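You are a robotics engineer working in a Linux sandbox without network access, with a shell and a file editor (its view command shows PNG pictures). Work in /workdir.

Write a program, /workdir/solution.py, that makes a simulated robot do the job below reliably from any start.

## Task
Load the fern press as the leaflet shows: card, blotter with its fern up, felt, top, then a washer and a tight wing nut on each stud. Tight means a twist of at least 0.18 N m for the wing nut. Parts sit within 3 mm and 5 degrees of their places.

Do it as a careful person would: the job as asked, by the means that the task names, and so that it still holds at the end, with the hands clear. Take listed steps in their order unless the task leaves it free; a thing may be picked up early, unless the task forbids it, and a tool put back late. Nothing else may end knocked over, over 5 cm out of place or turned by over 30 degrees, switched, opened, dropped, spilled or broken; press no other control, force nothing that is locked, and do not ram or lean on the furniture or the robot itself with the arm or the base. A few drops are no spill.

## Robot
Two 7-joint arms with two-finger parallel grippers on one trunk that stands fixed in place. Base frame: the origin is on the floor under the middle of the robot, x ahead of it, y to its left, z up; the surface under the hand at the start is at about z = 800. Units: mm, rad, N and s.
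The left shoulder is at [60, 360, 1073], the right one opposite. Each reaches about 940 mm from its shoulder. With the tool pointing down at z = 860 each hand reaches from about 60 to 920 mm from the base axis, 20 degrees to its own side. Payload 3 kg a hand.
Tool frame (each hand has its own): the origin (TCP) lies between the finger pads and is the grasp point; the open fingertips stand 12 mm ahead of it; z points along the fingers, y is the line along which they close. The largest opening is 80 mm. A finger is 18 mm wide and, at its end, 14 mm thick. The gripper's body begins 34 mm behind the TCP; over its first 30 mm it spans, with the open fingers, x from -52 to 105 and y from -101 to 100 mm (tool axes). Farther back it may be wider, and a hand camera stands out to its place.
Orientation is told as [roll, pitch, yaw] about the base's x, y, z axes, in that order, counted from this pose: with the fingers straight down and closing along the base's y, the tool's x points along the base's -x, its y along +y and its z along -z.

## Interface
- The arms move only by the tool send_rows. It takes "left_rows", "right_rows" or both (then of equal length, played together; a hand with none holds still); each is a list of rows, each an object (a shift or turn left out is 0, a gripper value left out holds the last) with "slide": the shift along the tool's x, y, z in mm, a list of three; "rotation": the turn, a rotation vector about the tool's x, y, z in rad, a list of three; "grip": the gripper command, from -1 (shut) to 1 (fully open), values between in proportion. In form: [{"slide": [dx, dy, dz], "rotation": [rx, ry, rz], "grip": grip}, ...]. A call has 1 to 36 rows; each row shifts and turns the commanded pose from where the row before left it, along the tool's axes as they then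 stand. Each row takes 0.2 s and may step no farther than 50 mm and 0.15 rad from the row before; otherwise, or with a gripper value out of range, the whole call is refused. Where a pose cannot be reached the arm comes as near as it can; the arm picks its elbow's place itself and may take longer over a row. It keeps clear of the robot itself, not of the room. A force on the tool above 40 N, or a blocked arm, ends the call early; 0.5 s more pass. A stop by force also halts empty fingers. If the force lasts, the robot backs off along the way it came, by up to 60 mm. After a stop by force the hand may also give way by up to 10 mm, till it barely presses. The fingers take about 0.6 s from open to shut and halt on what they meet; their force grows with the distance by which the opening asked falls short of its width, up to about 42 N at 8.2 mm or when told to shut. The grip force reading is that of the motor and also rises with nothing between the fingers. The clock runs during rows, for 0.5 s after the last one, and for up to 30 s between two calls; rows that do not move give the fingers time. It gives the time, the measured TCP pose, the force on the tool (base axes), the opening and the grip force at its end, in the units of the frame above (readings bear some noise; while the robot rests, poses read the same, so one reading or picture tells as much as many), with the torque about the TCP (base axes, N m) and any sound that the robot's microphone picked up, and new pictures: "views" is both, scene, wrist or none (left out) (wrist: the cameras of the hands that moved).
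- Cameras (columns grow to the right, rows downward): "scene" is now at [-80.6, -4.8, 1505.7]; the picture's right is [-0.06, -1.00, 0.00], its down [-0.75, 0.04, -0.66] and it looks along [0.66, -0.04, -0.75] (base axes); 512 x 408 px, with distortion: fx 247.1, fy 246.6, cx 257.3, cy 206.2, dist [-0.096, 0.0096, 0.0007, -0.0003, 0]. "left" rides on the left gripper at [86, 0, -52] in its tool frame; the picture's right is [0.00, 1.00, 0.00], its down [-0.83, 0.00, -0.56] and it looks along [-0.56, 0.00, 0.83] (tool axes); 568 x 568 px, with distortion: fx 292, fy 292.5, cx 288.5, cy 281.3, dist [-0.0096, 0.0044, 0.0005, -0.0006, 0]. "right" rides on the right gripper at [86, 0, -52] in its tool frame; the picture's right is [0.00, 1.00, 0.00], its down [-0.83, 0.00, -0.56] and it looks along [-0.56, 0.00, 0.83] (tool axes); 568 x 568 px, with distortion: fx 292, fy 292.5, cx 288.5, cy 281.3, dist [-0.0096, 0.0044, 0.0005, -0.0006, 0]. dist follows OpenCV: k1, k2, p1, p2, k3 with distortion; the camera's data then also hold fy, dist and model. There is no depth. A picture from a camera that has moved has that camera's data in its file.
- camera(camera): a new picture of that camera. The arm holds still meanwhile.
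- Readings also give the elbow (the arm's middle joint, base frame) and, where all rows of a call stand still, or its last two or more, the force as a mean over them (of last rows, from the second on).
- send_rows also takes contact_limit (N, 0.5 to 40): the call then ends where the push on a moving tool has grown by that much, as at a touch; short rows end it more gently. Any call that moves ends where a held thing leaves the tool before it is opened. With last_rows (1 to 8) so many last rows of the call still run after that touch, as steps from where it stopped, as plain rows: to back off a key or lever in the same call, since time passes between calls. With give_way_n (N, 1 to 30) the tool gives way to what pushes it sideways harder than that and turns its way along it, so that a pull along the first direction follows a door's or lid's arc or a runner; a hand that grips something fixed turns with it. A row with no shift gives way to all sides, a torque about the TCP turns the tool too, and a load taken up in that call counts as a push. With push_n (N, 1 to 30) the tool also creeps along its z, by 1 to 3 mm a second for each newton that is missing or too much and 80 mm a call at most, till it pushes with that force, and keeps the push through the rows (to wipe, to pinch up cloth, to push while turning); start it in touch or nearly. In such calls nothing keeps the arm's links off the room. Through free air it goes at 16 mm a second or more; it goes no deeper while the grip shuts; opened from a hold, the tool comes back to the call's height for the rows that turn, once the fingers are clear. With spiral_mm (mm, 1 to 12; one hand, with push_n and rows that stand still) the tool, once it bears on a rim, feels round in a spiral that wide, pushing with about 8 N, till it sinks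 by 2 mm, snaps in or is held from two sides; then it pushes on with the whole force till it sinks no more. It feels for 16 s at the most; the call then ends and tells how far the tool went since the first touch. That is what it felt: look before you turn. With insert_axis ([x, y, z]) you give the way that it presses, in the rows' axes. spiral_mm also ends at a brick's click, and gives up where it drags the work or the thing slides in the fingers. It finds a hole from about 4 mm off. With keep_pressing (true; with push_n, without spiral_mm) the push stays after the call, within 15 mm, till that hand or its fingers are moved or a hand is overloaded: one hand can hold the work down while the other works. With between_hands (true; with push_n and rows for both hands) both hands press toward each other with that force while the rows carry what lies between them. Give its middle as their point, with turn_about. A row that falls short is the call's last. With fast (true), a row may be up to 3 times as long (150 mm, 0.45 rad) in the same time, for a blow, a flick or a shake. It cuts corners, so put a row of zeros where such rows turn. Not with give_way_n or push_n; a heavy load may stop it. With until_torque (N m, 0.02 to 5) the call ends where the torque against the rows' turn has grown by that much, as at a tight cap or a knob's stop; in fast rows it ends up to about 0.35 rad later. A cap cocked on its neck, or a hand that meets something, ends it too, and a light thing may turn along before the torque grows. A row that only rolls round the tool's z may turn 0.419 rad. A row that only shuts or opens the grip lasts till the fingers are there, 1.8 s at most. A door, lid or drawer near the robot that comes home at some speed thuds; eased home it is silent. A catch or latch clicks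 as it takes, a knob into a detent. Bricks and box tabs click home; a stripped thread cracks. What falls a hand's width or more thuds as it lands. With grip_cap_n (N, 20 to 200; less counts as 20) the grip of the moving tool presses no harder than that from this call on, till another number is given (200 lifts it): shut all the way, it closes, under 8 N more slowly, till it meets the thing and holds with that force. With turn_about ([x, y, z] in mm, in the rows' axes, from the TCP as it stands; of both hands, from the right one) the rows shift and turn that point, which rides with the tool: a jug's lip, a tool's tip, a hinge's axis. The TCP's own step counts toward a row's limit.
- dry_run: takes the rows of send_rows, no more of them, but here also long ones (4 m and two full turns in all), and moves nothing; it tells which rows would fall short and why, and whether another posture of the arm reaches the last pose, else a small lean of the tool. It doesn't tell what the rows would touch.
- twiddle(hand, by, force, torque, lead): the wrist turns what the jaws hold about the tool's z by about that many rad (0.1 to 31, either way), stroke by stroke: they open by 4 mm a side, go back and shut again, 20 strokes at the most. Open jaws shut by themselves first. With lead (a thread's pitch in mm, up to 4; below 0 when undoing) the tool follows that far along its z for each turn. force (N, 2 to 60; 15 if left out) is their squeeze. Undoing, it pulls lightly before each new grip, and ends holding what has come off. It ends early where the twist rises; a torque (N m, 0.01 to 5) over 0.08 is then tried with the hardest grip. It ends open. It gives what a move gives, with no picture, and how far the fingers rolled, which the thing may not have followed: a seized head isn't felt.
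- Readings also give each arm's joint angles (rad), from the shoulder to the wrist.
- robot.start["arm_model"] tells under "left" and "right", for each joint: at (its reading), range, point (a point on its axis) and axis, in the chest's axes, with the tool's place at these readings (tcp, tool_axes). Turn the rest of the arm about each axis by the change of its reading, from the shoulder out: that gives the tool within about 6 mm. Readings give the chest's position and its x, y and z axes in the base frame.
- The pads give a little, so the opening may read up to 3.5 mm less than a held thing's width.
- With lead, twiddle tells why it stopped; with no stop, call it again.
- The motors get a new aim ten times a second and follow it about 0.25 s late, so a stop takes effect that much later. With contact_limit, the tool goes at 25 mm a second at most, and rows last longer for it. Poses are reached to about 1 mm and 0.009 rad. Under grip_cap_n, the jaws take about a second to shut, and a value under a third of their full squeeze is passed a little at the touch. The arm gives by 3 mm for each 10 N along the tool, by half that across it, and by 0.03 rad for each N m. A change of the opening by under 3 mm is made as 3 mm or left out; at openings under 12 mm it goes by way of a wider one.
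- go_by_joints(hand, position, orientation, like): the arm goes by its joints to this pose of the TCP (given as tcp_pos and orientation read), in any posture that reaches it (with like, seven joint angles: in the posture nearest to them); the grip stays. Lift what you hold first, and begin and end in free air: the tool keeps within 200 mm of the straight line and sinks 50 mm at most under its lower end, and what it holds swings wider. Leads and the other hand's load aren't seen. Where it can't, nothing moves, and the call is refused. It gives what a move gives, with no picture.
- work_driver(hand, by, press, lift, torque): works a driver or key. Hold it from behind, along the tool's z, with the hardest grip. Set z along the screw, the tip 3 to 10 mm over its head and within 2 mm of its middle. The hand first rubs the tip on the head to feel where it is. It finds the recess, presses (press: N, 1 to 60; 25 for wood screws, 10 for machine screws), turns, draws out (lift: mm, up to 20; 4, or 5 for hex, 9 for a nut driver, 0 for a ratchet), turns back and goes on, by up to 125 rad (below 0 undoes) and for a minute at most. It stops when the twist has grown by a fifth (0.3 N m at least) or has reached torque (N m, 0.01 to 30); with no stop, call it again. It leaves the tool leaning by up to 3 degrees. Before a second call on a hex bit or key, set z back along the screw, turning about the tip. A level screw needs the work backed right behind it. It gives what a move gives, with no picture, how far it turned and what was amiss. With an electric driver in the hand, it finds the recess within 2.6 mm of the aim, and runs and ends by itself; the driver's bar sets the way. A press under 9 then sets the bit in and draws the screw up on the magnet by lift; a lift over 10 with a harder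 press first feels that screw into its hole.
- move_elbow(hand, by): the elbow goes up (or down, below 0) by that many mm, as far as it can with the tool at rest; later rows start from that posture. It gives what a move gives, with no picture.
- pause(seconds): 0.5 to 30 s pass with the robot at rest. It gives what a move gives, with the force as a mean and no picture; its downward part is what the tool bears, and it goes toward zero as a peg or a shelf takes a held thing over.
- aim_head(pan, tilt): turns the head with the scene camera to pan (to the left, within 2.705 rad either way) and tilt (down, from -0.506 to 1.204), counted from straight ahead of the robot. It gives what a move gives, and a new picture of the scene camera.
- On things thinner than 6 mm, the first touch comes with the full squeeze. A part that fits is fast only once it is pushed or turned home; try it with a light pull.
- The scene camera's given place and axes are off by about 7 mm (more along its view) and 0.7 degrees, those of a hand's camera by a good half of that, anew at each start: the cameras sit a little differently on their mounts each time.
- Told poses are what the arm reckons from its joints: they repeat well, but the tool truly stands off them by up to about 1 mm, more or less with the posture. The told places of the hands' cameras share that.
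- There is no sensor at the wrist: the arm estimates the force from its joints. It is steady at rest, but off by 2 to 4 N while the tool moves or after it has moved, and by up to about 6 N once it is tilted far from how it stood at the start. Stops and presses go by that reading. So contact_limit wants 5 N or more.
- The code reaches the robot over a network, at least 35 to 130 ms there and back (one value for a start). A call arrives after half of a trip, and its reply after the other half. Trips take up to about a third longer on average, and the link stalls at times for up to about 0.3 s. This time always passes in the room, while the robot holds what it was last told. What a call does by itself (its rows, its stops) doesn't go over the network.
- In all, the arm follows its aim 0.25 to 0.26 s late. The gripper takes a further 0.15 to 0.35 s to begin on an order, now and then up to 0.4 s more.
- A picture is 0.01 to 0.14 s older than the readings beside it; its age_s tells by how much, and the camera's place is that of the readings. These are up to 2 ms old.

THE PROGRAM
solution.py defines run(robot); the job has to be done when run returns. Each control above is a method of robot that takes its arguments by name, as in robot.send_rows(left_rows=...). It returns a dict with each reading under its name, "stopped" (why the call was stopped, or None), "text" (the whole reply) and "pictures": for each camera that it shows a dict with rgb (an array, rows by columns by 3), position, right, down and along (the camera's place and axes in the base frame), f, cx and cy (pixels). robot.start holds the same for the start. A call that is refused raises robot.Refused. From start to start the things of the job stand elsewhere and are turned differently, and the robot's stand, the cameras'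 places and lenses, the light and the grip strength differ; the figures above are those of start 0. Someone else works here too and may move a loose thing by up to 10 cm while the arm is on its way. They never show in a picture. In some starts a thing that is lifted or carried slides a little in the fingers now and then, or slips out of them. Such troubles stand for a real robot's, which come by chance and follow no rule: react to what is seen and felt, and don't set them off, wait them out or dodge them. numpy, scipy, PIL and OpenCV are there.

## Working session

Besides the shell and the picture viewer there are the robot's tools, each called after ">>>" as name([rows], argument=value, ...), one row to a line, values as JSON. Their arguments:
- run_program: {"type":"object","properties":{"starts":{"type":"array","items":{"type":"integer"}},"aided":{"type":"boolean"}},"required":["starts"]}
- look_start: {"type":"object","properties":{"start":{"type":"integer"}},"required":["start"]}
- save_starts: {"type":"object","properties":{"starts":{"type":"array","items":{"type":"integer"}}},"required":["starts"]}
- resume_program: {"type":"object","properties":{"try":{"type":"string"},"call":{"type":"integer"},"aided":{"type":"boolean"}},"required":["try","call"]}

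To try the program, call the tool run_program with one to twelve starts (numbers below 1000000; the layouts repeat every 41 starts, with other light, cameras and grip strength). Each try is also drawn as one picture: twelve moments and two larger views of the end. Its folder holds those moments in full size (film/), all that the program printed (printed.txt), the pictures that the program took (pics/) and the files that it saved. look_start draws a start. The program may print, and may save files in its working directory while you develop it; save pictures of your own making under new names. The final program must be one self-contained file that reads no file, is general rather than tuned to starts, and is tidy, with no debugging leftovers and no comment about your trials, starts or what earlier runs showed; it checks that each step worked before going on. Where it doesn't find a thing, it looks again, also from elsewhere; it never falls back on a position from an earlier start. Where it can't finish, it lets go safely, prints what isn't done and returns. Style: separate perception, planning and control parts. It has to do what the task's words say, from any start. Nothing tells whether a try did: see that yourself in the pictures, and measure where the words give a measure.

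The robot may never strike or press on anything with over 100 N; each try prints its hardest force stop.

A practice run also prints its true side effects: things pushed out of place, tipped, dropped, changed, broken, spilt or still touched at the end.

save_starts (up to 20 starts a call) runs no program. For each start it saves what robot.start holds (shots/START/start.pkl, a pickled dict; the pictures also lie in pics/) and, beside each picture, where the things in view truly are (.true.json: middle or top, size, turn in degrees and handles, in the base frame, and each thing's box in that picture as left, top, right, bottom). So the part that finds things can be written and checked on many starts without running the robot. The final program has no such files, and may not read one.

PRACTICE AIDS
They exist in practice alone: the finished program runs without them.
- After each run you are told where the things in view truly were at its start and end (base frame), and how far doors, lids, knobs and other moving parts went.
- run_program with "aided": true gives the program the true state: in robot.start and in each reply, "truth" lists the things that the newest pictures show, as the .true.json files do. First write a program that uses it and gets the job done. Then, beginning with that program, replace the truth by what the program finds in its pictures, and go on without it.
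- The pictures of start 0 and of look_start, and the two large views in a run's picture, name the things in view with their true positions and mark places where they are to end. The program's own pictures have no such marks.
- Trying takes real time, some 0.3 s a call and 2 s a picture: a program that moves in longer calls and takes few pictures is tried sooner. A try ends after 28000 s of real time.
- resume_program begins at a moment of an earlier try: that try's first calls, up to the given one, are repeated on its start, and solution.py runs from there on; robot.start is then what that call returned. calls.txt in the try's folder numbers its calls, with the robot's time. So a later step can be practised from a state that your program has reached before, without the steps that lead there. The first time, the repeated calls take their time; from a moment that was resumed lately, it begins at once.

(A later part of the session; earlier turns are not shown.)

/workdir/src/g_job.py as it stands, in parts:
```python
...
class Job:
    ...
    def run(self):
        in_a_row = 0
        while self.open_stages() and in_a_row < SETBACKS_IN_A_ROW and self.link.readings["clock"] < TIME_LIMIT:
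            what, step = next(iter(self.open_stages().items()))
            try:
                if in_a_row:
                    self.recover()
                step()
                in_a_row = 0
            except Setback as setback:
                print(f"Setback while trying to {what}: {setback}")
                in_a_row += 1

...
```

>>> run_program(starts=[1000,1001,1002,1003,1004,1005,1006,1007,1008,1009,1021,1027])

```text
start 1000: the program ran to its end; ended at 2162 s after 1240 calls; force stops 0; side effects: none; picture: runs/032_start1000/film.png
truly, at the start (base frame, mm): brown backing card middle [645.0, -165.0, 879.0], turned -90.0 degrees; fern blotter middle [535.0, -165.0, 879.0], turned -90.0 degrees; blue felt pad middle [590.0, -165.0, 879.0], turned -90.0 degrees; press top middle [580.0, 265.0, 839.0], turned -90.0 degrees; washer middle [430.0, 125.0, 818.0], turned -90.0 degrees; washer middle [430.0, 75.0, 818.0], turned -90.0 degrees; washer middle [430.0, 25.0, 818.0], turned -90.0 degrees; washer middle [430.0, -25.0, 818.0], turned -90.0 degrees; wing nut middle [386.0, 41.0, 816.0], turned -87.0 degrees; wing nut middle [583.0, 154.0, 816.0], turned -140.0 degrees; wing nut middle [372.0, -272.0, 807.0], turned 48.0 degrees; wing nut middle [492.0, -110.0, 816.0], turned 107.0 degrees; press base middle [575.0, 50.0, 838.0], turned -90.0 degrees; fern press board middle [530.0, 50.0, 814.0], turned -90.0 degrees; fern press leaflet middle [841.0, 245.0, 933.0], turned -92.0 degrees
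truly, at the end (base frame, mm): brown backing card middle [575.0, 49.0, 828.0], turned 90.0 degrees; fern blotter middle [575.0, 50.0, 832.0], turned -90.0 degrees; blue felt pad middle [574.0, 49.0, 836.0], turned 90.0 degrees; press top middle [575.0, 49.0, 855.0], turned -90.0 degrees; washer middle [636.0, 110.0, 852.0], turned -22.0 degrees; washer middle [516.0, 109.0, 852.0], turned -88.0 degrees; washer middle [516.0, -10.0, 852.0], turned 93.0 degrees; wing nut middle [516.0, 109.0, 863.0], turned -63.0 degrees; wing nut middle [636.0, 109.0, 863.0], turned 19.0 degrees; wing nut middle [516.0, -11.0, 863.0], turned -6.0 degrees; wing nut middle [636.0, -11.0, 863.0], turned 27.0 degrees; tube tray middle [410.0, -750.0, 815.0], turned 90.0 degrees; unstapled canvas middle [470.0, 850.0, 810.0], turned 90.0 degrees
truly, parts that move: top plan chest drawer slides from 0 (shut) to 613 (open) mm: 0 at the start, 0 to 0 on the way, 0 at the end

start 1001: the program ran to its end; ended at 1776 s after 957 calls; force stops 0; side effects: none; picture: runs/032_start1001/film.png
truly, at the start (base frame, mm): brown backing card middle [695.0, -165.0, 879.0], turned -90.0 degrees; fern blotter middle [585.0, -165.0, 879.0], turned -90.0 degrees; blue felt pad middle [640.0, -165.0, 879.0], turned -90.0 degrees; press top middle [630.0, 265.0, 839.0], turned -90.0 degrees; washer middle [480.0, 125.0, 818.0], turned -90.0 degrees; washer middle [480.0, 75.0, 818.0], turned -90.0 degrees; washer middle [480.0, 25.0, 818.0], turned -90.0 degrees; washer middle [480.0, -25.0, 818.0], turned -90.0 degrees; wing nut middle [480.0, 310.0, 818.0], turned -120.0 degrees; wing nut middle [461.0, 182.0, 816.0], turned 9.0 degrees; wing nut middle [511.0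, -140.0, 816.0], turned -26.0 degrees; wing nut middle [462.0, -154.0, 816.0], turned 80.0 degrees; press base middle [625.0, 50.0, 838.0], turned -90.0 degrees; fern press board middle [580.0, 50.0, 814.0], turned -90.0 degrees; fern press leaflet middle [909.0, 254.0, 933.0], turned -88.0 degrees
truly, at the end (base frame, mm): brown backing card middle [625.0, 51.0, 828.0], turned 89.0 degrees; fern blotter middle [628.0, 51.0, 832.0], turned -91.0 degrees; blue felt pad middle [626.0, 51.0, 836.0], turned 89.0 degrees; press top middle [626.0, 52.0, 855.0], turned -90.0 degrees; washer middle [687.0, 111.0, 852.0], turned -14.0 degrees; washer middle [567.0, 111.0, 852.0], turned -90.0 degrees; washer middle [566.0, -8.0, 852.0], turned 85.0 degrees; wing nut middle [567.0, 111.0, 863.0], turned 49.0 degrees; wing nut middle [687.0, 110.0, 862.0], turned 72.0 degrees; wing nut middle [686.0, -10.0, 862.0], turned -19.0 degrees; wing nut middle [566.0, -9.0, 863.0], turned 173.0 degrees; tube tray middle [460.0, -750.0, 815.0], turned 90.0 degrees; unstapled canvas middle [520.0, 850.0, 810.0], turned 90.0 degrees
truly, parts that move: top plan chest drawer slides from 0 (shut) to 613 (open) mm: 0 at the start, 0 to 0 on the way, 0 at the end

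start 1002: the program ran to its end; ended at 1852 s after 1065 calls; force stops 1, the hardest at 50 N; side effects: none; picture: runs/032_start1002/film.png
truly, at the start (base frame, mm): brown backing card middle [595.0, -365.0, 879.0], turned -90.0 degrees; fern blotter middle [485.0, -365.0, 879.0], turned -90.0 degrees; blue felt pad middle [540.0, -365.0, 879.0], turned -90.0 degrees; press top middle [530.0, 65.0, 839.0], turned -90.0 degrees; washer middle [380.0, -125.0, 818.0], turned -90.0 degrees; washer middle [380.0, -175.0, 818.0], turned -90.0 degrees; washer middle [380.0, -225.0, 818.0], turned -90.0 degrees; wing nut middle [380.0, 110.0, 818.0], turned -120.0 degrees; wing nut middle [377.0, -29.0, 816.0], turned 129.0 degrees; wing nut middle [426.0, -365.0, 816.0], turned -3.0 degrees; wing nut middle [351.0, -355.0, 816.0], turned -166.0 degrees; fern press leaflet middle [790.0, 44.0, 933.0], turned -87.0 degrees; press base middle [525.0, -150.0, 838.0], turned -90.0 degrees; fern press board middle [480.0, -150.0, 814.0], turned -90.0 degrees
truly, at the end (base frame, mm): brown backing card middle [525.0, -148.0, 828.0], turned 89.0 degrees; fern blotter middle [526.0, -148.0, 832.0], turned -92.0 degrees; blue felt pad middle [525.0, -148.0, 836.0], turned 88.0 degrees; press top middle [525.0, -148.0, 855.0], turned -92.0 degrees; washer middle [586.0, -88.0, 852.0], turned -18.0 degrees; washer middle [466.0, -86.0, 852.0], turned -95.0 degrees; washer middle [464.0, -207.0, 852.0], turned 101.0 degrees; washer middle [584.0, -208.0, 852.0], turned 11.0 degrees; wing nut middle [464.0, -206.0, 862.0], turned 143.0 degrees; wing nut middle [586.0, -89.0, 862.0], turned 100.0 degrees; wing nut middle [584.0, -208.0, 862.0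], turned -13.0 degrees; wing nut middle [466.0, -87.0, 862.0], turned -136.0 degrees; unstapled canvas middle [420.0, 650.0, 810.0], turned 90.0 degrees; staple gun lever middle [625.0, 678.0, 937.0], turned to -0.0 degrees (shut 0.0, open 22.0); rinsing jar middle [620.0, -770.0, 850.0], turned 90.0 degrees; staple gun middle [640.0, 680.0, 852.0], turned -170.0 degrees
truly, parts that move: staple gun lever turns from 0 (shut) to 22 (open) degrees: -0 at the start, -0 to -0 on the way, -0 at the end; top plan chest drawer slides from 0 (shut) to 613 (open) mm: 0 at the start, 0 to 0 on the way, 0 at the end

start 1003: the program ran to its end; ended at 1762 s after 1052 calls; force stops 0; side effects: none; picture: runs/032_start1003/film.png
truly, at the start (base frame, mm): brown backing card middle [695.0, -265.0, 879.0], turned -90.0 degrees; fern blotter middle [585.0, -265.0, 879.0], turned -90.0 degrees; blue felt pad middle [640.0, -265.0, 879.0], turned -90.0 degrees; press top middle [630.0, 165.0, 839.0], turned -90.0 degrees; washer middle [480.0, 25.0, 818.0], turned -90.0 degrees; washer middle [480.0, -25.0, 818.0], turned -90.0 degrees; washer middle [480.0, -75.0, 818.0], turned -90.0 degrees; washer middle [480.0, -125.0, 818.0], turned -90.0 degrees; wing nut middle [480.0, 210.0, 818.0], turned -120.0 degrees; wing nut middle [480.0, 120.0, 818.0], turned -100.0 degrees; wing nut middle [663.0, -180.0, 816.0], turned -95.0 degrees; wing nut middle [524.0, -248.0, 816.0], turned 174.0 degrees; press base middle [625.0, -50.0, 838.0], turned -90.0 degrees; fern press board middle [580.0, -50.0, 814.0], turned -90.0 degrees; fern press leaflet middle [917.0, 144.0, 933.0], turned -87.0 degrees
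truly, at the end (base frame, mm): brown backing card middle [625.0, -51.0, 828.0], turned 90.0 degrees; fern blotter middle [626.0, -52.0, 832.0], turned -90.0 degrees; blue felt pad middle [626.0, -52.0, 836.0], turned 90.0 degrees; press top middle [625.0, -51.0, 855.0], turned -90.0 degrees; washer middle [685.0, 9.0, 852.0], turned -20.0 degrees; washer middle [565.0, 9.0, 852.0], turned -90.0 degrees; washer middle [565.0, -111.0, 852.0], turned 87.0 degrees; wing nut middle [566.0, 9.0, 862.0], turned 23.0 degrees; wing nut middle [686.0, 9.0, 862.0], turned 130.0 degrees; wing nut middle [566.0, -111.0, 862.0], turned 109.0 degrees; wing nut middle [686.0, -111.0, 862.0], turned 3.0 degrees; unstapled canvas middle [520.0, 750.0, 810.0], turned 90.0 degrees; tube tray middle [460.0, -850.0, 815.0], turned 90.0 degrees
truly, parts that move: top plan chest drawer slides from 0 (shut) to 613 (open) mm: 0 at the start, 0 to 0 on the way, 0 at the end

start 1004: the program did not end by itself; ended at 40 s after 20 calls; force stops 0; side effects: none; picture: runs/032_start1004/film.png
truly, at the start (base frame, mm): brown backing card middle [645.0, -215.0, 879.0], turned -90.0 degrees; fern blotter middle [535.0, -215.0, 879.0], turned -90.0 degrees; blue felt pad middle [590.0, -215.0, 879.0], turned -90.0 degrees; press top middle [580.0, 215.0, 839.0], turned -90.0 degrees; washer middle [430.0, 75.0, 818.0], turned -90.0 degrees; washer middle [430.0, 25.0, 818.0], turned -90.0 degrees; washer middle [430.0, -25.0, 818.0], turned -90.0 degrees; washer middle [430.0, -75.0, 818.0], turned -90.0 degrees; wing nut middle [430.0, 260.0, 818.0], turned -120.0 degrees; wing nut middle [382.0, 10.0, 816.0], turned 172.0 degrees; wing nut middle [467.0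, -146.0, 816.0], turned -145.0 degrees; wing nut middle [376.0, -151.0, 809.0], turned 92.0 degrees; fern press leaflet middle [852.0, 205.0, 933.0], turned -90.0 degrees; press base middle [575.0, 0.0, 838.0], turned -90.0 degrees; fern press board middle [530.0, 0.0, 814.0], turned -90.0 degrees
truly, at the end (base frame, mm): brown backing card middle [645.0, -215.0, 879.0], turned -90.0 degrees; fern blotter middle [535.0, -215.0, 879.0], turned -90.0 degrees; blue felt pad middle [590.0, -215.0, 879.0], turned -90.0 degrees; press top middle [580.0, 215.0, 839.0], turned -90.0 degrees; washer middle [430.0, 75.0, 818.0], turned -90.0 degrees; washer middle [430.0, 25.0, 818.0], turned -90.0 degrees; washer middle [430.0, -25.0, 818.0], turned -90.0 degrees; washer middle [430.0, -75.0, 818.0], turned -90.0 degrees; wing nut middle [430.0, 260.0, 818.0], turned -120.0 degrees; wing nut middle [382.0, 10.0, 816.0], turned 172.0 degrees; wing nut middle [467.0, -146.0, 816.0], turned -145.0 degrees; wing nut middle [376.0, -151.0, 809.0], turned 92.0 degrees; press base middle [575.0, 0.0, 838.0], turned -90.0 degrees; fern press board middle [530.0, 0.0, 814.0], turned -90.0 degrees; fern press leaflet middle [852.0, 205.0, 933.0], turned -90.0 degrees; unstapled canvas middle [470.0, 800.0, 810.0], turned 90.0 degrees
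truly, parts that move: staple gun lever turns from 0 (shut) to 22 (open) degrees: -0 at the start, -0 to -0 on the way, -0 at the end

start 1005: the program ran to its end; ended at 1921 s after 1062 calls; force stops 0; side effects: none; picture: runs/032_start1005/film.png
truly, at the start (base frame, mm): brown backing card middle [695.0, -215.0, 879.0], turned -90.0 degrees; fern blotter middle [585.0, -215.0, 879.0], turned -90.0 degrees; blue felt pad middle [640.0, -215.0, 879.0], turned -90.0 degrees; press top middle [630.0, 215.0, 839.0], turned -90.0 degrees; washer middle [480.0, 75.0, 818.0], turned -90.0 degrees; washer middle [480.0, 25.0, 818.0], turned -90.0 degrees; washer middle [480.0, -25.0, 818.0], turned -90.0 degrees; washer middle [480.0, -75.0, 818.0], turned -90.0 degrees; wing nut middle [480.0, 260.0, 818.0], turned -120.0 degrees; wing nut middle [434.0, 133.0, 816.0], turned -67.0 degrees; wing nut middle [461.0, -230.0, 816.0], turned -24.0 degrees; press base middle [625.0, 0.0, 838.0], turned -90.0 degrees; fern press board middle [580.0, 0.0, 814.0], turned -90.0 degrees
truly, at the end (base frame, mm): brown backing card middle [626.0, -2.0, 828.0], turned 90.0 degrees; fern blotter middle [626.0, -1.0, 832.0], turned -90.0 degrees; blue felt pad middle [626.0, -2.0, 836.0], turned 90.0 degrees; press top middle [625.0, -2.0, 855.0], turned -90.0 degrees; washer middle [684.0, 58.0, 852.0], turned -15.0 degrees; washer middle [565.0, 58.0, 852.0], turned -93.0 degrees; washer middle [565.0, -63.0, 852.0], turned 87.0 degrees; wing nut middle [565.0, 58.0, 862.0], turned 13.0 degrees; wing nut middle [685.0, 58.0, 862.0], turned 110.0 degrees; wing nut middle [565.0, -62.0, 862.0], turned -98.0 degrees; wing nut middle [685.0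, -62.0, 862.0], turned -33.0 degrees; tube tray middle [460.0, -800.0, 815.0], turned 90.0 degrees; unstapled canvas middle [520.0, 800.0, 810.0], turned 90.0 degrees
truly, parts that move: top plan chest drawer slides from 0 (shut) to 613 (open) mm: 0 at the start, 0 to 0 on the way, 0 at the end

start 1006: the program ran to its end; ended at 1725 s after 997 calls; force stops 0; side effects: none; picture: runs/032_start1006/film.png
truly, at the start (base frame, mm): brown backing card middle [595.0, -265.0, 879.0], turned -90.0 degrees; fern blotter middle [485.0, -265.0, 879.0], turned -90.0 degrees; blue felt pad middle [540.0, -265.0, 879.0], turned -90.0 degrees; press top middle [530.0, 165.0, 839.0], turned -90.0 degrees; washer middle [380.0, 25.0, 818.0], turned -90.0 degrees; washer middle [380.0, -25.0, 818.0], turned -90.0 degrees; washer middle [380.0, -75.0, 818.0], turned -90.0 degrees; washer middle [380.0, -125.0, 818.0], turned -90.0 degrees; wing nut middle [380.0, 210.0, 818.0], turned -120.0 degrees; wing nut middle [380.0, 120.0, 818.0], turned -100.0 degrees; wing nut middle [320.0, -183.0, 807.0], turned 137.0 degrees; press base middle [525.0, -50.0, 838.0], turned -90.0 degrees; fern press leaflet middle [822.0, 142.0, 933.0], turned -89.0 degrees; fern press board middle [480.0, -50.0, 814.0], turned -90.0 degrees; blunt pencil middle [714.0, -590.0, 803.0], turned 95.0 degrees; rinsing jar middle [620.0, -670.0, 850.0], turned 90.0 degrees
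truly, at the end (base frame, mm): brown backing card middle [527.0, -48.0, 828.0], turned 89.0 degrees; fern blotter middle [527.0, -49.0, 832.0], turned -91.0 degrees; blue felt pad middle [526.0, -48.0, 836.0], turned 89.0 degrees; press top middle [526.0, -49.0, 855.0], turned -90.0 degrees; washer middle [586.0, 10.0, 852.0], turned -19.0 degrees; washer middle [466.0, 11.0, 852.0], turned -93.0 degrees; washer middle [466.0, -109.0, 852.0], turned 90.0 degrees; washer middle [585.0, -110.0, 852.0], turned 15.0 degrees; wing nut middle [466.0, -109.0, 863.0], turned 126.0 degrees; wing nut middle [586.0, 10.0, 863.0], turned 165.0 degrees; wing nut middle [466.0, 11.0, 863.0], turned 19.0 degrees; wing nut middle [586.0, -110.0, 863.0], turned -125.0 degrees; unstapled canvas middle [420.0, 750.0, 810.0], turned 90.0 degrees; staple gun lever middle [625.0, 777.0, 937.0], turned to -0.0 degrees (shut 0.0, open 22.0); tube tray middle [360.0, -850.0, 815.0], turned 90.0 degrees; rinsing jar middle [620.0, -670.0, 850.0], turned 90.0 degrees
truly, parts that move: staple gun lever turns from 0 (shut) to 22 (open) degrees: -0 at the start, -0 to -0 on the way, -0 at the end

start 1007: the program ran to its end; ended at 1819 s after 1077 calls; force stops 0; side effects: none; picture: runs/032_start1007/film.png
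truly, at the start (base frame, mm): brown backing card middle [695.0, -315.0, 879.0], turned -90.0 degrees; fern blotter middle [585.0, -315.0, 879.0], turned -90.0 degrees; blue felt pad middle [640.0, -315.0, 879.0], turned -90.0 degrees; press top middle [630.0, 115.0, 839.0], turned -90.0 degrees; washer middle [480.0, -25.0, 818.0], turned -90.0 degrees; washer middle [480.0, -75.0, 818.0], turned -90.0 degrees; washer middle [480.0, -125.0, 818.0], turned -90.0 degrees; washer middle [480.0, -175.0, 818.0], turned -90.0 degrees; wing nut middle [480.0, 160.0, 818.0], turned -120.0 degrees; wing nut middle [512.0, 16.0, 816.0], turned -161.0 degrees; wing nut middle [481.0, -310.0, 816.0], turned 175.0 degrees; wing nut middle [424.0, -411.0, 808.0], turned 18.0 degrees; fern press leaflet middle [863.0, 105.0, 933.0], turned -90.0 degrees; press base middle [625.0, -100.0, 838.0], turned -90.0 degrees; fern press board middle [580.0, -100.0, 814.0], turned -90.0 degrees
truly, at the end (base frame, mm): brown backing card middle [627.0, -99.0, 828.0], turned 88.0 degrees; fern blotter middle [627.0, -99.0, 832.0], turned -92.0 degrees; blue felt pad middle [626.0, -98.0, 836.0], turned 88.0 degrees; press top middle [626.0, -98.0, 855.0], turned -92.0 degrees; washer middle [688.0, -41.0, 852.0], turned -26.0 degrees; washer middle [569.0, -35.0, 852.0], turned -86.0 degrees; washer middle [564.0, -156.0, 852.0], turned 87.0 degrees; wing nut middle [569.0, -36.0, 863.0], turned 70.0 degrees; wing nut middle [689.0, -40.0, 863.0], turned 162.0 degrees; wing nut middle [684.0, -160.0, 863.0], turned 53.0 degrees; wing nut middle [564.0, -156.0, 863.0], turned 174.0 degrees; unstapled canvas middle [520.0, 700.0, 810.0], turned 90.0 degrees; tube tray middle [460.0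, -900.0, 815.0], turned 90.0 degrees; staple gun lever middle [725.0, 727.0, 937.0], turned to -0.0 degrees (shut 0.0, open 22.0)
truly, parts that move: staple gun lever turns from 0 (shut) to 22 (open) degrees: -0 at the start, -0 to -0 on the way, -0 at the end; top plan chest drawer slides from 0 (shut) to 613 (open) mm: 0 at the start, 0 to 0 on the way, 0 at the end

start 1008: the program ran to its end; ended at 1980 s after 1150 calls; force stops 0; side effects: none; picture: runs/032_start1008/film.png
truly, at the start (base frame, mm): brown backing card middle [695.0, -215.0, 879.0], turned -90.0 degrees; fern blotter middle [585.0, -215.0, 879.0], turned -90.0 degrees; blue felt pad middle [640.0, -215.0, 879.0], turned -90.0 degrees; press top middle [630.0, 215.0, 839.0], turned -90.0 degrees; washer middle [480.0, 75.0, 818.0], turned -90.0 degrees; washer middle [480.0, 25.0, 818.0], turned -90.0 degrees; washer middle [480.0, -25.0, 818.0], turned -90.0 degrees; washer middle [480.0, -75.0, 818.0], turned -90.0 degrees; wing nut middle [467.0, 122.0, 816.0], turned 7.0 degrees; wing nut middle [520.0, 79.0, 816.0], turned 71.0 degrees; wing nut middle [433.0, -174.0, 816.0], turned -122.0 degrees; wing nut middle [430.0, -254.0, 816.0], turned -142.0 degrees; press base middle [625.0, 0.0, 838.0], turned -90.0 degrees; fern press board middle [580.0, 0.0, 814.0], turned -90.0 degrees; fern press leaflet middle [886.0, 197.0, 933.0], turned -86.0 degrees
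truly, at the end (base frame, mm): brown backing card middle [625.0, 1.0, 828.0], turned 91.0 degrees; fern blotter middle [625.0, 1.0, 832.0], turned -89.0 degrees; blue felt pad middle [625.0, 1.0, 836.0], turned 91.0 degrees; press top middle [625.0, 0.0, 855.0], turned -89.0 degrees; washer middle [683.0, 61.0, 852.0], turned -89.0 degrees; washer middle [564.0, 59.0, 852.0], turned 110.0 degrees; washer middle [567.0, -61.0, 852.0], turned 94.0 degrees; wing nut middle [564.0, 59.0, 863.0], turned 23.0 degrees; wing nut middle [684.0, 61.0, 862.0], turned -70.0 degrees; wing nut middle [686.0, -59.0, 862.0], turned 10.0 degrees; wing nut middle [566.0, -61.0, 863.0], turned 152.0 degrees; tube tray middle [460.0, -800.0, 815.0], turned 90.0 degrees; unstapled canvas middle [520.0, 800.0, 810.0], turned 90.0 degrees
truly, parts that move: top plan chest drawer slides from 0 (shut) to 613 (open) mm: 0 at the start, 0 to 0 on the way, 0 at the end

start 1009: the program ran to its end; ended at 1923 s after 1100 calls; force stops 0; side effects: none; picture: runs/032_start1009/film.png
truly, at the start (base frame, mm): brown backing card middle [745.0, -215.0, 879.0], turned -90.0 degrees; fern blotter middle [635.0, -215.0, 879.0], turned -90.0 degrees; blue felt pad middle [690.0, -215.0, 879.0], turned -90.0 degrees; press top middle [680.0, 215.0, 839.0], turned -90.0 degrees; washer middle [530.0, 75.0, 818.0], turned -90.0 degrees; washer middle [530.0, 25.0, 818.0], turned -90.0 degrees; washer middle [530.0, -25.0, 818.0], turned -90.0 degrees; washer middle [530.0, -75.0, 818.0], turned -90.0 degrees; wing nut middle [578.0, 121.0, 816.0], turned 75.0 degrees; wing nut middle [473.0, 1.0, 810.0], turned -10.0 degrees; wing nut middle [567.0, -146.0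, 816.0], turned 84.0 degrees; wing nut middle [499.0, -217.0, 816.0], turned -18.0 degrees; fern press board middle [630.0, 0.0, 814.0], turned -90.0 degrees; press base middle [675.0, 0.0, 838.0], turned -90.0 degrees
truly, at the end (base frame, mm): brown backing card middle [676.0, 1.0, 828.0], turned 89.0 degrees; fern blotter middle [676.0, 1.0, 832.0], turned -91.0 degrees; blue felt pad middle [676.0, 2.0, 836.0], turned 89.0 degrees; press top middle [675.0, 1.0, 855.0], turned -91.0 degrees; washer middle [737.0, 59.0, 852.0], turned -32.0 degrees; washer middle [616.0, 62.0, 852.0], turned -93.0 degrees; wing nut middle [736.0, 60.0, 863.0], turned -179.0 degrees; wing nut middle [616.0, 61.0, 862.0], turned -157.0 degrees; wing nut middle [735.0, -60.0, 863.0], turned 104.0 degrees; wing nut middle [615.0, -59.0, 863.0], turned -15.0 degrees; tube tray middle [510.0, -800.0, 815.0], turned 90.0 degrees; unstapled canvas middle [570.0, 800.0, 810.0], turned 90.0 degrees
truly, parts that move: top plan chest drawer slides from 0 (shut) to 613 (open) mm: 0 at the start, 0 to 0 on the way, 0 at the end

start 1021: the program ran to its end; ended at 1779 s after 1011 calls; force stops 0; side effects: none; picture: runs/032_start1021/film.png
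truly, at the start (base frame, mm): brown backing card middle [545.0, -365.0, 879.0], turned -90.0 degrees; fern blotter middle [435.0, -365.0, 879.0], turned -90.0 degrees; blue felt pad middle [490.0, -365.0, 879.0], turned -90.0 degrees; press top middle [480.0, 65.0, 839.0], turned -90.0 degrees; washer middle [330.0, -75.0, 818.0], turned -90.0 degrees; washer middle [330.0, -125.0, 818.0], turned -90.0 degrees; washer middle [330.0, -175.0, 818.0], turned -90.0 degrees; washer middle [330.0, -225.0, 818.0], turned -90.0 degrees; wing nut middle [318.0, -27.0, 816.0], turned 116.0 degrees; wing nut middle [272.0, -202.0, 807.0], turned 100.0 degrees; wing nut middle [301.0, -298.0, 816.0], turned -60.0 degrees; wing nut middle [400.0, -336.0, 816.0], turned -122.0 degrees; fern press leaflet middle [730.0, 40.0, 933.0], turned -90.0 degrees; press base middle [475.0, -150.0, 838.0], turned -90.0 degrees; fern press board middle [430.0, -150.0, 814.0], turned -90.0 degrees; blunt pencil middle [664.0, -690.0, 803.0], turned 95.0 degrees
truly, at the end (base frame, mm): brown backing card middle [475.0, -149.0, 828.0], turned 89.0 degrees; fern blotter middle [475.0, -150.0, 832.0], turned -91.0 degrees; blue felt pad middle [475.0, -149.0, 836.0], turned 89.0 degrees; press top middle [473.0, -150.0, 855.0], turned -91.0 degrees; washer middle [533.0, -210.0, 852.0], turned 172.0 degrees; washer middle [413.0, -208.0, 852.0], turned -90.0 degrees; washer middle [414.0, -89.0, 852.0], turned -91.0 degrees; washer middle [534.0, -90.0, 852.0], turned 8.0 degrees; wing nut middle [534.0, -90.0, 862.0], turned -98.0 degrees; wing nut middle [414.0, -89.0, 862.0], turned -48.0 degrees; wing nut middle [413.0, -209.0, 862.0], turned -117.0 degrees; wing nut middle [533.0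, -210.0, 862.0], turned -27.0 degrees; staple gun lever middle [575.0, 678.0, 937.0], turned to -0.0 degrees (shut 0.0, open 22.0); unstapled canvas middle [370.0, 650.0, 810.0], turned 90.0 degrees; staple gun middle [590.0, 680.0, 852.0], turned -170.0 degrees; rinsing jar middle [570.0, -770.0, 850.0], turned 90.0 degrees
truly, parts that move: staple gun lever turns from 0 (shut) to 22 (open) degrees: -0 at the start, -0 to -0 on the way, -0 at the end; top plan chest drawer slides from 0 (shut) to 613 (open) mm: 0 at the start, 0 to 0 on the way, 0 at the end

start 1027: the program ran to its end; ended at 1850 s after 1055 calls; force stops 0; side effects: none; picture: runs/032_start1027/film.png
truly, at the start (base frame, mm): brown backing card middle [545.0, -315.0, 879.0], turned -90.0 degrees; fern blotter middle [435.0, -315.0, 879.0], turned -90.0 degrees; blue felt pad middle [490.0, -315.0, 879.0], turned -90.0 degrees; press top middle [480.0, 115.0, 839.0], turned -90.0 degrees; washer middle [330.0, -25.0, 818.0], turned -90.0 degrees; washer middle [330.0, -75.0, 818.0], turned -90.0 degrees; washer middle [330.0, -125.0, 818.0], turned -90.0 degrees; washer middle [330.0, -175.0, 818.0], turned -90.0 degrees; wing nut middle [330.0, 160.0, 818.0], turned -120.0 degrees; wing nut middle [271.0, -105.0, 807.0], turned 30.0 degrees; wing nut middle [274.0, -247.0, 808.0], turned 156.0 degrees; wing nut middle [392.0, -287.0, 816.0], turned 71.0 degrees; press base middle [475.0, -100.0, 838.0], turned -90.0 degrees; fern press board middle [430.0, -100.0, 814.0], turned -90.0 degrees
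truly, at the end (base frame, mm): brown backing card middle [476.0, -101.0, 828.0], turned 90.0 degrees; fern blotter middle [475.0, -102.0, 832.0], turned -90.0 degrees; blue felt pad middle [475.0, -102.0, 836.0], turned 90.0 degrees; press top middle [474.0, -102.0, 855.0], turned -90.0 degrees; washer middle [415.0, -162.0, 852.0], turned -22.0 degrees; washer middle [415.0, -42.0, 852.0], turned -66.0 degrees; washer middle [534.0, -163.0, 852.0], turned 92.0 degrees; washer middle [535.0, -43.0, 852.0], turned 15.0 degrees; wing nut middle [415.0, -162.0, 862.0], turned 131.0 degrees; wing nut middle [535.0, -43.0, 863.0], turned -13.0 degrees; wing nut middle [415.0, -42.0, 863.0], turned -88.0 degrees; wing nut middle [535.0, -163.0, 863.0], turned -7.0 degrees; staple gun lever middle [575.0, 727.0, 937.0], turned to -0.0 degrees (shut 0.0, open 22.0); unstapled canvas middle [370.0, 700.0, 810.0], turned 90.0 degrees; rinsing jar middle [570.0, -720.0, 850.0], turned 90.0 degrees; staple gun middle [590.0, 730.0, 852.0], turned -170.0 degrees
truly, parts that move: staple gun lever turns from 0 (shut) to 22 (open) degrees: -0 at the start, -0 to -0 on the way, -0 at the end
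```

```bash
cd /workdir; ls runs/032_start1004; cat runs/032_start1004/printed.txt | tail -20; echo ---; cat runs/032_start1004/out.txt | tail; echo ---; tail -5 runs/032_start1004/calls.txt | cut -c1-200; for s in runs/032_*; do echo "== $s"; grep -E "Setback|!!|END|Not done|loaded|Trace|Error" $s/out.txt | sed -E 's/ r[0-9]+ / /; s/ +/ /g; s/Setback while trying to/SB/' | grep -v "torque" | cut -c1-150; done
```

```text
calls.txt
film
film.png
out.txt
pics
printed.txt
solution.py
---
28s r33 #12   [3] press base 0.00 [575.1   0.6 809.9] yaw 0.3 tilt 0.0
---
16 34.4 s camera
17 37.4 s send_rows
18 37.5 s camera
19 39.4 s send_rows
20 39.5 s camera
== runs/032_start1000
494s #325 !! probe<set_down ['stopped in row 6 (left hand): the held thing left the tool; the commanded pose is now the measured one']
604s #390 !! set_down<turn_nut ['heard: thud', 'stopped in row 15 (right hand): the held thing left the tool; the commanded pose is now the measured o
604s #390 SB put all nuts on: stopped in row 15 (right hand): the held thing left the tool; the commanded pose is now the measured one
687s #444 SB put all nuts on: the nut is not where it was looked for
923s #586 !! set_down<turn_nut ['stopped in row 1 (left hand): the held thing left the tool; the commanded pose is now the measured one']
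923s #586 SB put all nuts on: stopped in row 1 (left hand): the held thing left the tool; the commanded pose is now the measured one
990s #629 !! probe<set_down ['stopped in row 11 (left hand): the held thing left the tool; the commanded pose is now the measured one']
2050s #1177 The press is loaded and its nuts are tight.
2150s #1235 The press is loaded and its nuts are tight.
2162s #1240 END real 11202 cpu 114 pictures 219
== runs/032_start1001
1672s #904 The press is loaded and its nuts are tight.
1764s #952 The press is loaded and its nuts are tight.
1776s #957 END real 10733 cpu 78 pictures 143
== runs/032_start1002
362s #228 !! probe<pick ['stopped in row 6 (right hand): the force on the tool passed its limit at 50 N (the readings are from after the stop); the co
478s #320 SB put all nuts on: the fingers missed
489s #328 SB put all nuts on: the nut is not where it was looked for
1748s #1010 The press is loaded and its nuts are tight.
1840s #1060 The press is loaded and its nuts are tight.
1852s #1065 END real 10348 cpu 93 pictures 174
== runs/032_start1003
544s #371 !! set_down<turn_nut ['stopped in row 3 (right hand): the held thing left the tool; the commanded pose is now the measured one']
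544s #371 SB put all nuts on: stopped in row 3 (right hand): the held thing left the tool; the commanded pose is now the measured one
769s #516 !! set_down<turn_nut ['stopped in row 3 (right hand): the held thing left the tool; the commanded pose is now the measured one']
769s #516 SB put all nuts on: stopped in row 3 (right hand): the held thing left the tool; the commanded pose is now the measured one
1643s #986 The press is loaded and its nuts are tight.
1748s #1047 The press is loaded and its nuts are tight.
1762s #1052 END real 10232 cpu 87 pictures 161
== runs/032_start1004
== runs/032_start1005
685s #415 !! close_views<inspect_nut ['heard: thud']
690s #420 SB put all nuts on: the nut is not where it was looked for
709s #434 SB put all nuts on: the nut is not where it was looked for
785s #486 SB put all nuts on: a nut is missing
1804s #996 The press is loaded and its nuts are tight.
1909s #1057 The press is loaded and its nuts are tight.
1921s #1062 END real 10810 cpu 102 pictures 193
== runs/032_start1006
1623s #944 The press is loaded and its nuts are tight.
1713s #992 The press is loaded and its nuts are tight.
1725s #997 END real 10241 cpu 84 pictures 148
== runs/032_start1007
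486s #330 SB put all nuts on: the fingers missed
494s #338 SB put all nuts on: the nut is not where it was looked for
800s #529 !! set_down<turn_nut ['heard: thud', 'stopped in row 30 (right hand): the held thing left the tool; the commanded pose is now the measured o
800s #529 SB put all nuts on: stopped in row 30 (right hand): the held thing left the tool; the commanded pose is now the measured one
1718s #1026 The press is loaded and its nuts are tight.
1806s #1072 The press is loaded and its nuts are tight.
1818s #1077 END real 9912 cpu 93 pictures 179
== runs/032_start1008
447s #295 !! pinpoint_stud<load_washer ['stopped in row 8 (left hand): the held thing left the tool; the commanded pose is now the measured one']
447s #295 SB put all washers on: stopped in row 8 (left hand): the held thing left the tool; the commanded pose is now the measured one
552s #378 !! set_down<turn_nut ['heard: thud', 'stopped in row 4 (left hand): the held thing left the tool; the commanded pose is now the measured one
552s #378 SB put all nuts on: stopped in row 4 (left hand): the held thing left the tool; the commanded pose is now the measured one
1791s #1048 The press is loaded and its nuts are tight.
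1842s #1079 SB tighten all nuts: a nut is not on its stud
1967s #1145 The press is loaded and its nuts are tight.
1980s #1150 END real 10814 cpu 108 pictures 199
== runs/032_start1009
785s #504 !! set_down<turn_nut ['stopped in row 3 (right hand): the held thing left the tool; the commanded pose is now the measured one']
785s #504 SB put all nuts on: stopped in row 3 (right hand): the held thing left the tool; the commanded pose is now the measured one
857s #549 !! probe<set_down ['stopped in row 9 (right hand): the held thing left the tool; the commanded pose is now the measured one']
1523s #896 SB tighten all nuts: a nut is not on its stud
1818s #1048 The press is loaded and its nuts are tight.
1909s #1095 The press is loaded and its nuts are tight.
1922s #1100 END real 10890 cpu 100 pictures 188
== runs/032_start1021
1682s #959 The press is loaded and its nuts are tight.
1766s #1006 The press is loaded and its nuts are tight.
1778s #1011 END real 10414 cpu 85 pictures 151
== runs/032_start1027
1734s #990 The press is loaded and its nuts are tight.
1838s #1050 The press is loaded and its nuts are tight.
1850s #1055 END real 10734 cpu 83 pictures 153
```

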